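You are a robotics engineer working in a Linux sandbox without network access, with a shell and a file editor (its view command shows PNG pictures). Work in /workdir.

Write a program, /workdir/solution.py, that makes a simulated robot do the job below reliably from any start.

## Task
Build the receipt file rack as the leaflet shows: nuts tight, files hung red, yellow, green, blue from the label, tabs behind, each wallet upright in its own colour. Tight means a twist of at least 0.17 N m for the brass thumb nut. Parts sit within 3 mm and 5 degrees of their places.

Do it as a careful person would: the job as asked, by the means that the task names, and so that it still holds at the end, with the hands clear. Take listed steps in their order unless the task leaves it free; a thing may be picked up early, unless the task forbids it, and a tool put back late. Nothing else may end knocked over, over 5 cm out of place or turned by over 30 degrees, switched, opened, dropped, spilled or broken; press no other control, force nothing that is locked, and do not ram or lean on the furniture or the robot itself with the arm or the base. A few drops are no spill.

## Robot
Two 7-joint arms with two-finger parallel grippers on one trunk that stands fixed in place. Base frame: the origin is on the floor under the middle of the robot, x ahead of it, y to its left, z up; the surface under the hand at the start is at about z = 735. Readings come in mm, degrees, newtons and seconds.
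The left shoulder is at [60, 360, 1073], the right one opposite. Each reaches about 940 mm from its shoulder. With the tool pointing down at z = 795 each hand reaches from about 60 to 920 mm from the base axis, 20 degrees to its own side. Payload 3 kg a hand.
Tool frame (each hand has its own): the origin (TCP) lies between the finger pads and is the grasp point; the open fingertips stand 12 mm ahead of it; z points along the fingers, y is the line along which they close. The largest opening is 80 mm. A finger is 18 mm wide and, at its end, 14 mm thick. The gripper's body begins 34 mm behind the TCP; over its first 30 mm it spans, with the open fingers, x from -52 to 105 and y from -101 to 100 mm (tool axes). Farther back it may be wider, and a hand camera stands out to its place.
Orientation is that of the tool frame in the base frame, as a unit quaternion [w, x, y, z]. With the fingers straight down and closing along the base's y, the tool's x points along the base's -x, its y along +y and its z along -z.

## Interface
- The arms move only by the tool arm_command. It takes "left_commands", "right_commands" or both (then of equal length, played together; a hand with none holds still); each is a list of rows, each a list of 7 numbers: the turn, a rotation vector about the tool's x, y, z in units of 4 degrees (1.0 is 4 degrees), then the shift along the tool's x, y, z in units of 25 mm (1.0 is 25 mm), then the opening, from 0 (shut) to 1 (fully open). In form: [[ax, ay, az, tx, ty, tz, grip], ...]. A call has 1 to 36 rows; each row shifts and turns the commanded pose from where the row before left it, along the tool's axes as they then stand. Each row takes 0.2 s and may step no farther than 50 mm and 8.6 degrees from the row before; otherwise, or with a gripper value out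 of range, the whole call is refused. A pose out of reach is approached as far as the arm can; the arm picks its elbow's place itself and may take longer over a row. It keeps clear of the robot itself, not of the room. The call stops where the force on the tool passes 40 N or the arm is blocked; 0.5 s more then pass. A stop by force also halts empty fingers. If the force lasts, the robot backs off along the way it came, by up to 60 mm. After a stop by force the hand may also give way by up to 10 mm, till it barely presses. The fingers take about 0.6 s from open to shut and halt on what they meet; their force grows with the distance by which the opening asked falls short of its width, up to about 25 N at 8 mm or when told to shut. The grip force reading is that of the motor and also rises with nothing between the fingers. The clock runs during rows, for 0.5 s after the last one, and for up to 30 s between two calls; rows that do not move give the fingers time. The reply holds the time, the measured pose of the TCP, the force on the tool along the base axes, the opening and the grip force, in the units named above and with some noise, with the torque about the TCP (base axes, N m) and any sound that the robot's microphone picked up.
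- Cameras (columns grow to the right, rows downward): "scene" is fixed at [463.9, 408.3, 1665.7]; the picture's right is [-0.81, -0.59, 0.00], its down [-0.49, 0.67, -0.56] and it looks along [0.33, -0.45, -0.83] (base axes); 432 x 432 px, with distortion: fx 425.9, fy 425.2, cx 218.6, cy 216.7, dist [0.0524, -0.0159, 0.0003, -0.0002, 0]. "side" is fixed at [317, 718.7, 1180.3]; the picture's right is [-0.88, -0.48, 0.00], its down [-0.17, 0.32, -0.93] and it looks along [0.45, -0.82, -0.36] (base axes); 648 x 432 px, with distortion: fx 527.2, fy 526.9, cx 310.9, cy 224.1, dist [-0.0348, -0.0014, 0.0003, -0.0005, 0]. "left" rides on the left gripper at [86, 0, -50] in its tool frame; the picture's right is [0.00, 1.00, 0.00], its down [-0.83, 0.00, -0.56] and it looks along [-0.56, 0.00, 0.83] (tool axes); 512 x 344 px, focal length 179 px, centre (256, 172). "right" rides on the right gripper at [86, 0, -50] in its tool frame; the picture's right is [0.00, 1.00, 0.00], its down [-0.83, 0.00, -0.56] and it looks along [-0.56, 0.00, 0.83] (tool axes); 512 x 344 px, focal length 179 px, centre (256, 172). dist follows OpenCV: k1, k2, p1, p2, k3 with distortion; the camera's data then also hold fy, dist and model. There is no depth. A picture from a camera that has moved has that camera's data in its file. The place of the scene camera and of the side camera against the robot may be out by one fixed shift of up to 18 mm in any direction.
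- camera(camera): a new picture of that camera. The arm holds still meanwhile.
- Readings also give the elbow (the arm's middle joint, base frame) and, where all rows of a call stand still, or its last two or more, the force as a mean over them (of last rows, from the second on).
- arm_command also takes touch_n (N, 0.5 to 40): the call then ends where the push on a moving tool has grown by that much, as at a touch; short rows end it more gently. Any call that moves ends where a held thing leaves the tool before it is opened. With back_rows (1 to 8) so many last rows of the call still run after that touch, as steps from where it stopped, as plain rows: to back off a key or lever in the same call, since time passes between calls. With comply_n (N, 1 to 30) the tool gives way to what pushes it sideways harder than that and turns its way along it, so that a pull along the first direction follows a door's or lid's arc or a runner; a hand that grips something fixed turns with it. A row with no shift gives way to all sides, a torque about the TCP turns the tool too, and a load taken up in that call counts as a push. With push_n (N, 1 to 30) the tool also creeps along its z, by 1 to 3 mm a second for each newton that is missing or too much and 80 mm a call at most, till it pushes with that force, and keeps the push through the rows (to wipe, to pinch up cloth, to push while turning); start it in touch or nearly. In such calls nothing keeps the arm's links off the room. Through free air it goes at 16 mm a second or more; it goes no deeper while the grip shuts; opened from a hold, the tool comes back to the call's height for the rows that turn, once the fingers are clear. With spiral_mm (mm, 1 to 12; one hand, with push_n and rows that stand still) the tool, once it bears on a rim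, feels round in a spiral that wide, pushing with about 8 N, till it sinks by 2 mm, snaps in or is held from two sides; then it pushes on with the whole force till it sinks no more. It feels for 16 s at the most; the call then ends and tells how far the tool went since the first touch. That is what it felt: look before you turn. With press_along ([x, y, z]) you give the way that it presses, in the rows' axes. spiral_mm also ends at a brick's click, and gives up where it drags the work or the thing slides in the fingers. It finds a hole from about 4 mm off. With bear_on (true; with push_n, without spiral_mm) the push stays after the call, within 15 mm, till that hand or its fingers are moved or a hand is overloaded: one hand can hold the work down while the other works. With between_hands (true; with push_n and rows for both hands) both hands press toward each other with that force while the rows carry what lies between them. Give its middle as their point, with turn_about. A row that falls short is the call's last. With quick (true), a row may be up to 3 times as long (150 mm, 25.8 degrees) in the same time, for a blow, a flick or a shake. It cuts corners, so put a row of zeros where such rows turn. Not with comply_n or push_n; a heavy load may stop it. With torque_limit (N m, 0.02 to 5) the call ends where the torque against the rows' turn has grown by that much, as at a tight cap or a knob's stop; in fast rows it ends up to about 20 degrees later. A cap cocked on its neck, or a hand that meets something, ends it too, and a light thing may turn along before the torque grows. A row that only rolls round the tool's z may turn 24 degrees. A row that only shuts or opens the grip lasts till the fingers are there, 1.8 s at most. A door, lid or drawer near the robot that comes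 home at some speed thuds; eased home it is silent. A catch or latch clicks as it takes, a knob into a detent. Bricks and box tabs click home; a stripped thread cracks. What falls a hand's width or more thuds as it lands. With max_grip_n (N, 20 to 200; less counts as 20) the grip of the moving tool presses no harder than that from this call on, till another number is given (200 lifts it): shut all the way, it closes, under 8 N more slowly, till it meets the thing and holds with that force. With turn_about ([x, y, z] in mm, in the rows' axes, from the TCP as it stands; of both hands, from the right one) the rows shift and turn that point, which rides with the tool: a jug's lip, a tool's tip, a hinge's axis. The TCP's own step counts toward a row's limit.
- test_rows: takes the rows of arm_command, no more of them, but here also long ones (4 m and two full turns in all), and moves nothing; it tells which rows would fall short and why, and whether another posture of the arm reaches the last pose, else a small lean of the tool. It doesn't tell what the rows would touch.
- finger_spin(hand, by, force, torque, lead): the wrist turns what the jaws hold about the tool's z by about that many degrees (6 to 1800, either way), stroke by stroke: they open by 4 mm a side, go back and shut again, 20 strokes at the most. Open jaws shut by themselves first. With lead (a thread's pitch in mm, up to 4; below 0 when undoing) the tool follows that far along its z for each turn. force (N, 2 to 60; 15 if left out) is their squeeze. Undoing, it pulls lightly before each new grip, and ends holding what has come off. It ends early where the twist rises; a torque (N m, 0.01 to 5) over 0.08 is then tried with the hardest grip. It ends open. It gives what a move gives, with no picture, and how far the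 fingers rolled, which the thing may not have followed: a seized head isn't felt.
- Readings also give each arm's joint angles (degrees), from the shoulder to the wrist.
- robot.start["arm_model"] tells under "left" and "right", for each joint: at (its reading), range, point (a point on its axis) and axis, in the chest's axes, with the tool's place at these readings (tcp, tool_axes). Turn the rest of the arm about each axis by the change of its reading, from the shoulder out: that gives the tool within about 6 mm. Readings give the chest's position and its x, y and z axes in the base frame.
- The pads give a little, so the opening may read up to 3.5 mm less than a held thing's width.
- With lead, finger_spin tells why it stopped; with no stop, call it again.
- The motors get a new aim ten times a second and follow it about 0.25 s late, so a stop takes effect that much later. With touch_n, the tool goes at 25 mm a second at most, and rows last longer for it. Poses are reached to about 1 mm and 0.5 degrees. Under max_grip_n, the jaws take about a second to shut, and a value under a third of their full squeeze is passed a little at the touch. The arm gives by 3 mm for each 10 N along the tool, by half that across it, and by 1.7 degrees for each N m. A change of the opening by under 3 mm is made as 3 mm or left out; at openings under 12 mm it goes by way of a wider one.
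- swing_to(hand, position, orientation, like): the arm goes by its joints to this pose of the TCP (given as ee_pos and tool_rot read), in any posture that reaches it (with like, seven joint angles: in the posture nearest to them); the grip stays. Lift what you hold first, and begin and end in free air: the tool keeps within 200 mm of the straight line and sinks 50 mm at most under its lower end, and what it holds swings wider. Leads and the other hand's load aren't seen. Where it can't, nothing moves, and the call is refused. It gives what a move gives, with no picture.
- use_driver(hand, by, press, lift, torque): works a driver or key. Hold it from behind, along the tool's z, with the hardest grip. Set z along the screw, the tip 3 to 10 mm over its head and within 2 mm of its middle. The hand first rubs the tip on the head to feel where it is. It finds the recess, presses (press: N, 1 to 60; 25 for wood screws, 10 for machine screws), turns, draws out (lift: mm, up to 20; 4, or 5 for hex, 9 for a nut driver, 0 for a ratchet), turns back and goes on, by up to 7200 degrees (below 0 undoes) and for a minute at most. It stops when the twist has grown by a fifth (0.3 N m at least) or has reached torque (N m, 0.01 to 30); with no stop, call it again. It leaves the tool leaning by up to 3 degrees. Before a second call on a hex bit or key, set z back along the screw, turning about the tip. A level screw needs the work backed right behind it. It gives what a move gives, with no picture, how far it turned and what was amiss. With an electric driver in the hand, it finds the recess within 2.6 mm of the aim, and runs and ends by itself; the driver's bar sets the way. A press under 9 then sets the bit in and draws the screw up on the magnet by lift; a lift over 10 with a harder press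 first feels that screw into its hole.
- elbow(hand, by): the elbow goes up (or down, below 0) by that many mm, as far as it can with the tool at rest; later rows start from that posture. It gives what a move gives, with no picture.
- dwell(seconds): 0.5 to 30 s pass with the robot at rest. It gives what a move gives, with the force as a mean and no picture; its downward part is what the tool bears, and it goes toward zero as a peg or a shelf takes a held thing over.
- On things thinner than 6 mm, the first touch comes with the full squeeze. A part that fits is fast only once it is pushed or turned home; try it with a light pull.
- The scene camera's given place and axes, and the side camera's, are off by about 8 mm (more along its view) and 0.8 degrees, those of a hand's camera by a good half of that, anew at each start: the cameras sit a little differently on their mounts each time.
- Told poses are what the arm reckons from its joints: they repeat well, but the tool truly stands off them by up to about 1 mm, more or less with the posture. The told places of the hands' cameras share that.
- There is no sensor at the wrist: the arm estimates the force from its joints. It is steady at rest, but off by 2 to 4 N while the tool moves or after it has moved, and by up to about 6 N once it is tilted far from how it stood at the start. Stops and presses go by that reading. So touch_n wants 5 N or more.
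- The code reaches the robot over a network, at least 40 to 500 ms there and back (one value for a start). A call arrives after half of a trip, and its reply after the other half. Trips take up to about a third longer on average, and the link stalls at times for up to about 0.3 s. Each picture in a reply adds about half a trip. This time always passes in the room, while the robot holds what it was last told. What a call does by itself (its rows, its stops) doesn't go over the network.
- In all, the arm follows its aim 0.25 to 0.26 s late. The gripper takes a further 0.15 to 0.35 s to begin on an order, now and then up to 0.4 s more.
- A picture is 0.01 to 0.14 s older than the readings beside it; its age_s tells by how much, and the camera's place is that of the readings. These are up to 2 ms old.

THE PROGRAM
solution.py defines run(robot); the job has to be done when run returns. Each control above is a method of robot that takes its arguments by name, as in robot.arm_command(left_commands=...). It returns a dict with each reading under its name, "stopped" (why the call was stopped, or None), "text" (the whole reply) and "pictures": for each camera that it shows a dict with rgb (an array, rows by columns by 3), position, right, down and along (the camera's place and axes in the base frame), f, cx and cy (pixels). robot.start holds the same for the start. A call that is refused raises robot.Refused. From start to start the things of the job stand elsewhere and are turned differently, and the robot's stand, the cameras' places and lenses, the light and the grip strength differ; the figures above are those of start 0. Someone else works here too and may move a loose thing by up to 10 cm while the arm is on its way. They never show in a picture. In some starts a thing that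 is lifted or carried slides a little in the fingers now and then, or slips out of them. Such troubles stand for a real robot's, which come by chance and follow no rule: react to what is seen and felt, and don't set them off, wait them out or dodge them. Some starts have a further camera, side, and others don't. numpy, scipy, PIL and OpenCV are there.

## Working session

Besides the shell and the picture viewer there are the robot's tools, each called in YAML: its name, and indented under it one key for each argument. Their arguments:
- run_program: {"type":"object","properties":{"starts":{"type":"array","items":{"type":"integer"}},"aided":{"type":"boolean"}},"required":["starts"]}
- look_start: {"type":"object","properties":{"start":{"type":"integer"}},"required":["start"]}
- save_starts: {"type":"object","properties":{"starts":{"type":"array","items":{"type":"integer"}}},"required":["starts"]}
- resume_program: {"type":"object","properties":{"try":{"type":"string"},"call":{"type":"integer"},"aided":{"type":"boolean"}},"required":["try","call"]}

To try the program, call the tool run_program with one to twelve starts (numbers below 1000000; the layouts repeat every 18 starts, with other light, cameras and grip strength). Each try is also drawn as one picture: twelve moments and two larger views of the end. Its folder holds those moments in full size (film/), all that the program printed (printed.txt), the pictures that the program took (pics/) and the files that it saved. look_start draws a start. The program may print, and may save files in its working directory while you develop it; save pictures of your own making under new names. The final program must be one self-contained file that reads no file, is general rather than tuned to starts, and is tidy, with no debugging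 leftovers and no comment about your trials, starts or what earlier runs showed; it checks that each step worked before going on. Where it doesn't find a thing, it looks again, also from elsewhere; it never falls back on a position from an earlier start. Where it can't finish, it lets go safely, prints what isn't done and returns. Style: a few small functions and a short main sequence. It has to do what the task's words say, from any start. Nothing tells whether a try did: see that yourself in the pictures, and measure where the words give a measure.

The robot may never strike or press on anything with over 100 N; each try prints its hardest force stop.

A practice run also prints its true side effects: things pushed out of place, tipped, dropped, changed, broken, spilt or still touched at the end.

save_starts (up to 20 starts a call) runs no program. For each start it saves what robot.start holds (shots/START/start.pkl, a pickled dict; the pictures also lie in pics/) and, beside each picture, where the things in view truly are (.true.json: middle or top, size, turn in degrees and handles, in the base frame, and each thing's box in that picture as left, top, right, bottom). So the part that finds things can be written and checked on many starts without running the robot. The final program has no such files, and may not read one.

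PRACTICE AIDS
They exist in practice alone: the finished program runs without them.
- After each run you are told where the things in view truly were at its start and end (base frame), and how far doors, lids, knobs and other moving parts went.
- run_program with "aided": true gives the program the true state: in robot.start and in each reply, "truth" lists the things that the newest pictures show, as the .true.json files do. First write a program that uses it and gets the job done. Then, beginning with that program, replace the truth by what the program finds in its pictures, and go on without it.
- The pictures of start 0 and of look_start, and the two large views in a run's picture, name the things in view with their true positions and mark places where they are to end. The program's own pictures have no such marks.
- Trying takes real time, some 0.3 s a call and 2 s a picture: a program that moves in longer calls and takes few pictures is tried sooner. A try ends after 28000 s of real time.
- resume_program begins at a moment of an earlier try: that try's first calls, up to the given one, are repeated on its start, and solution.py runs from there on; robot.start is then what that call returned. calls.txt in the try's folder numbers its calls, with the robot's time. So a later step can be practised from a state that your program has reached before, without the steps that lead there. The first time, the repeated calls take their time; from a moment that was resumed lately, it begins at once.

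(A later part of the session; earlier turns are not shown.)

View /workdir/v/ends.png

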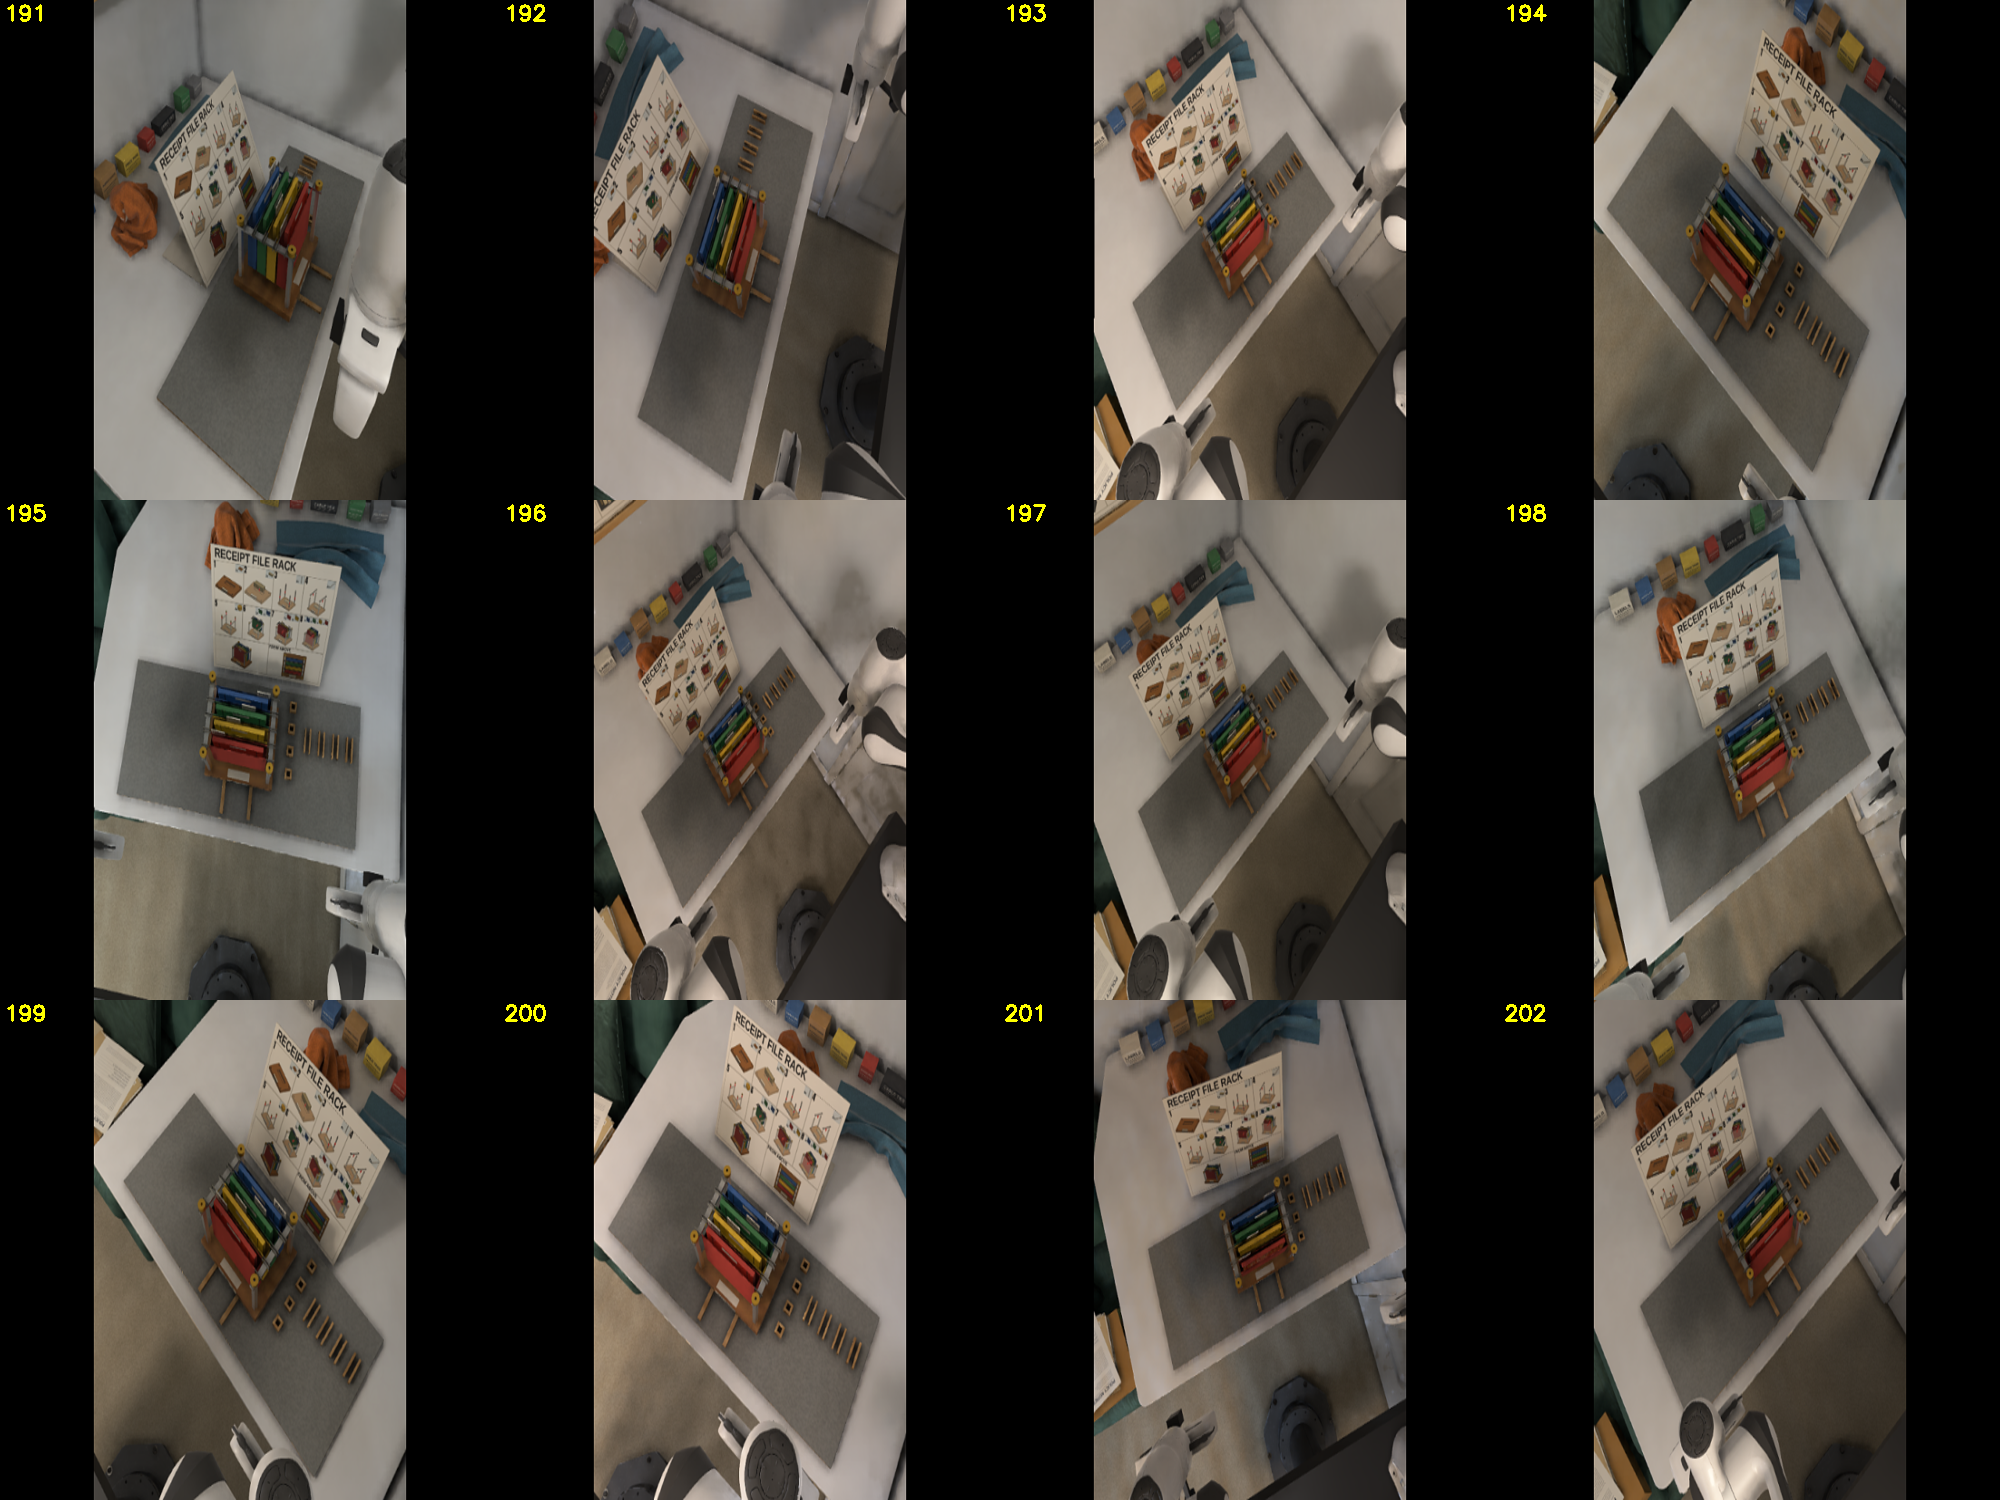

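View /workdir/runs/086_start201/film.png

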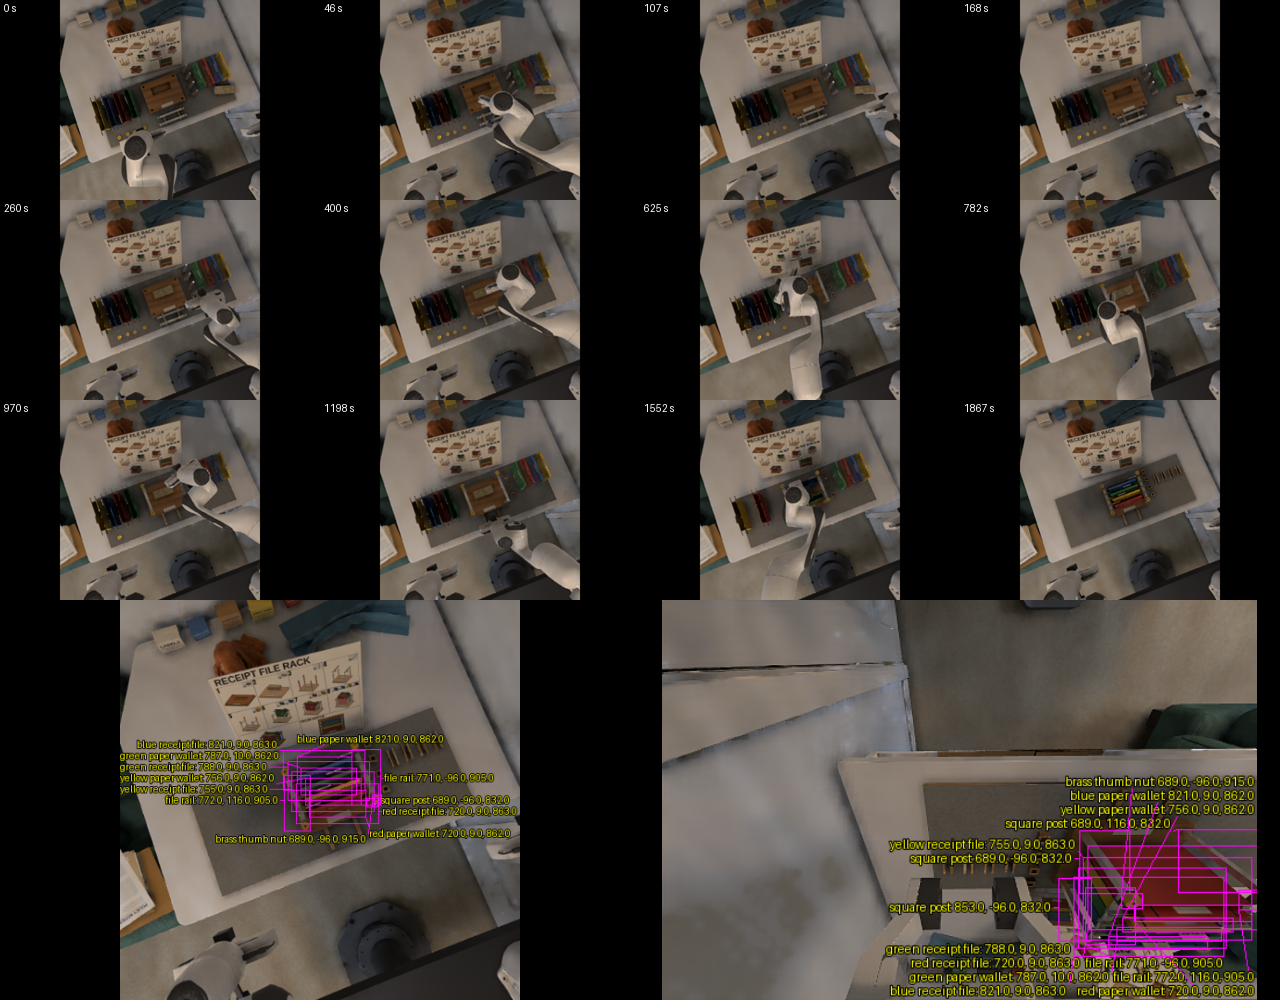

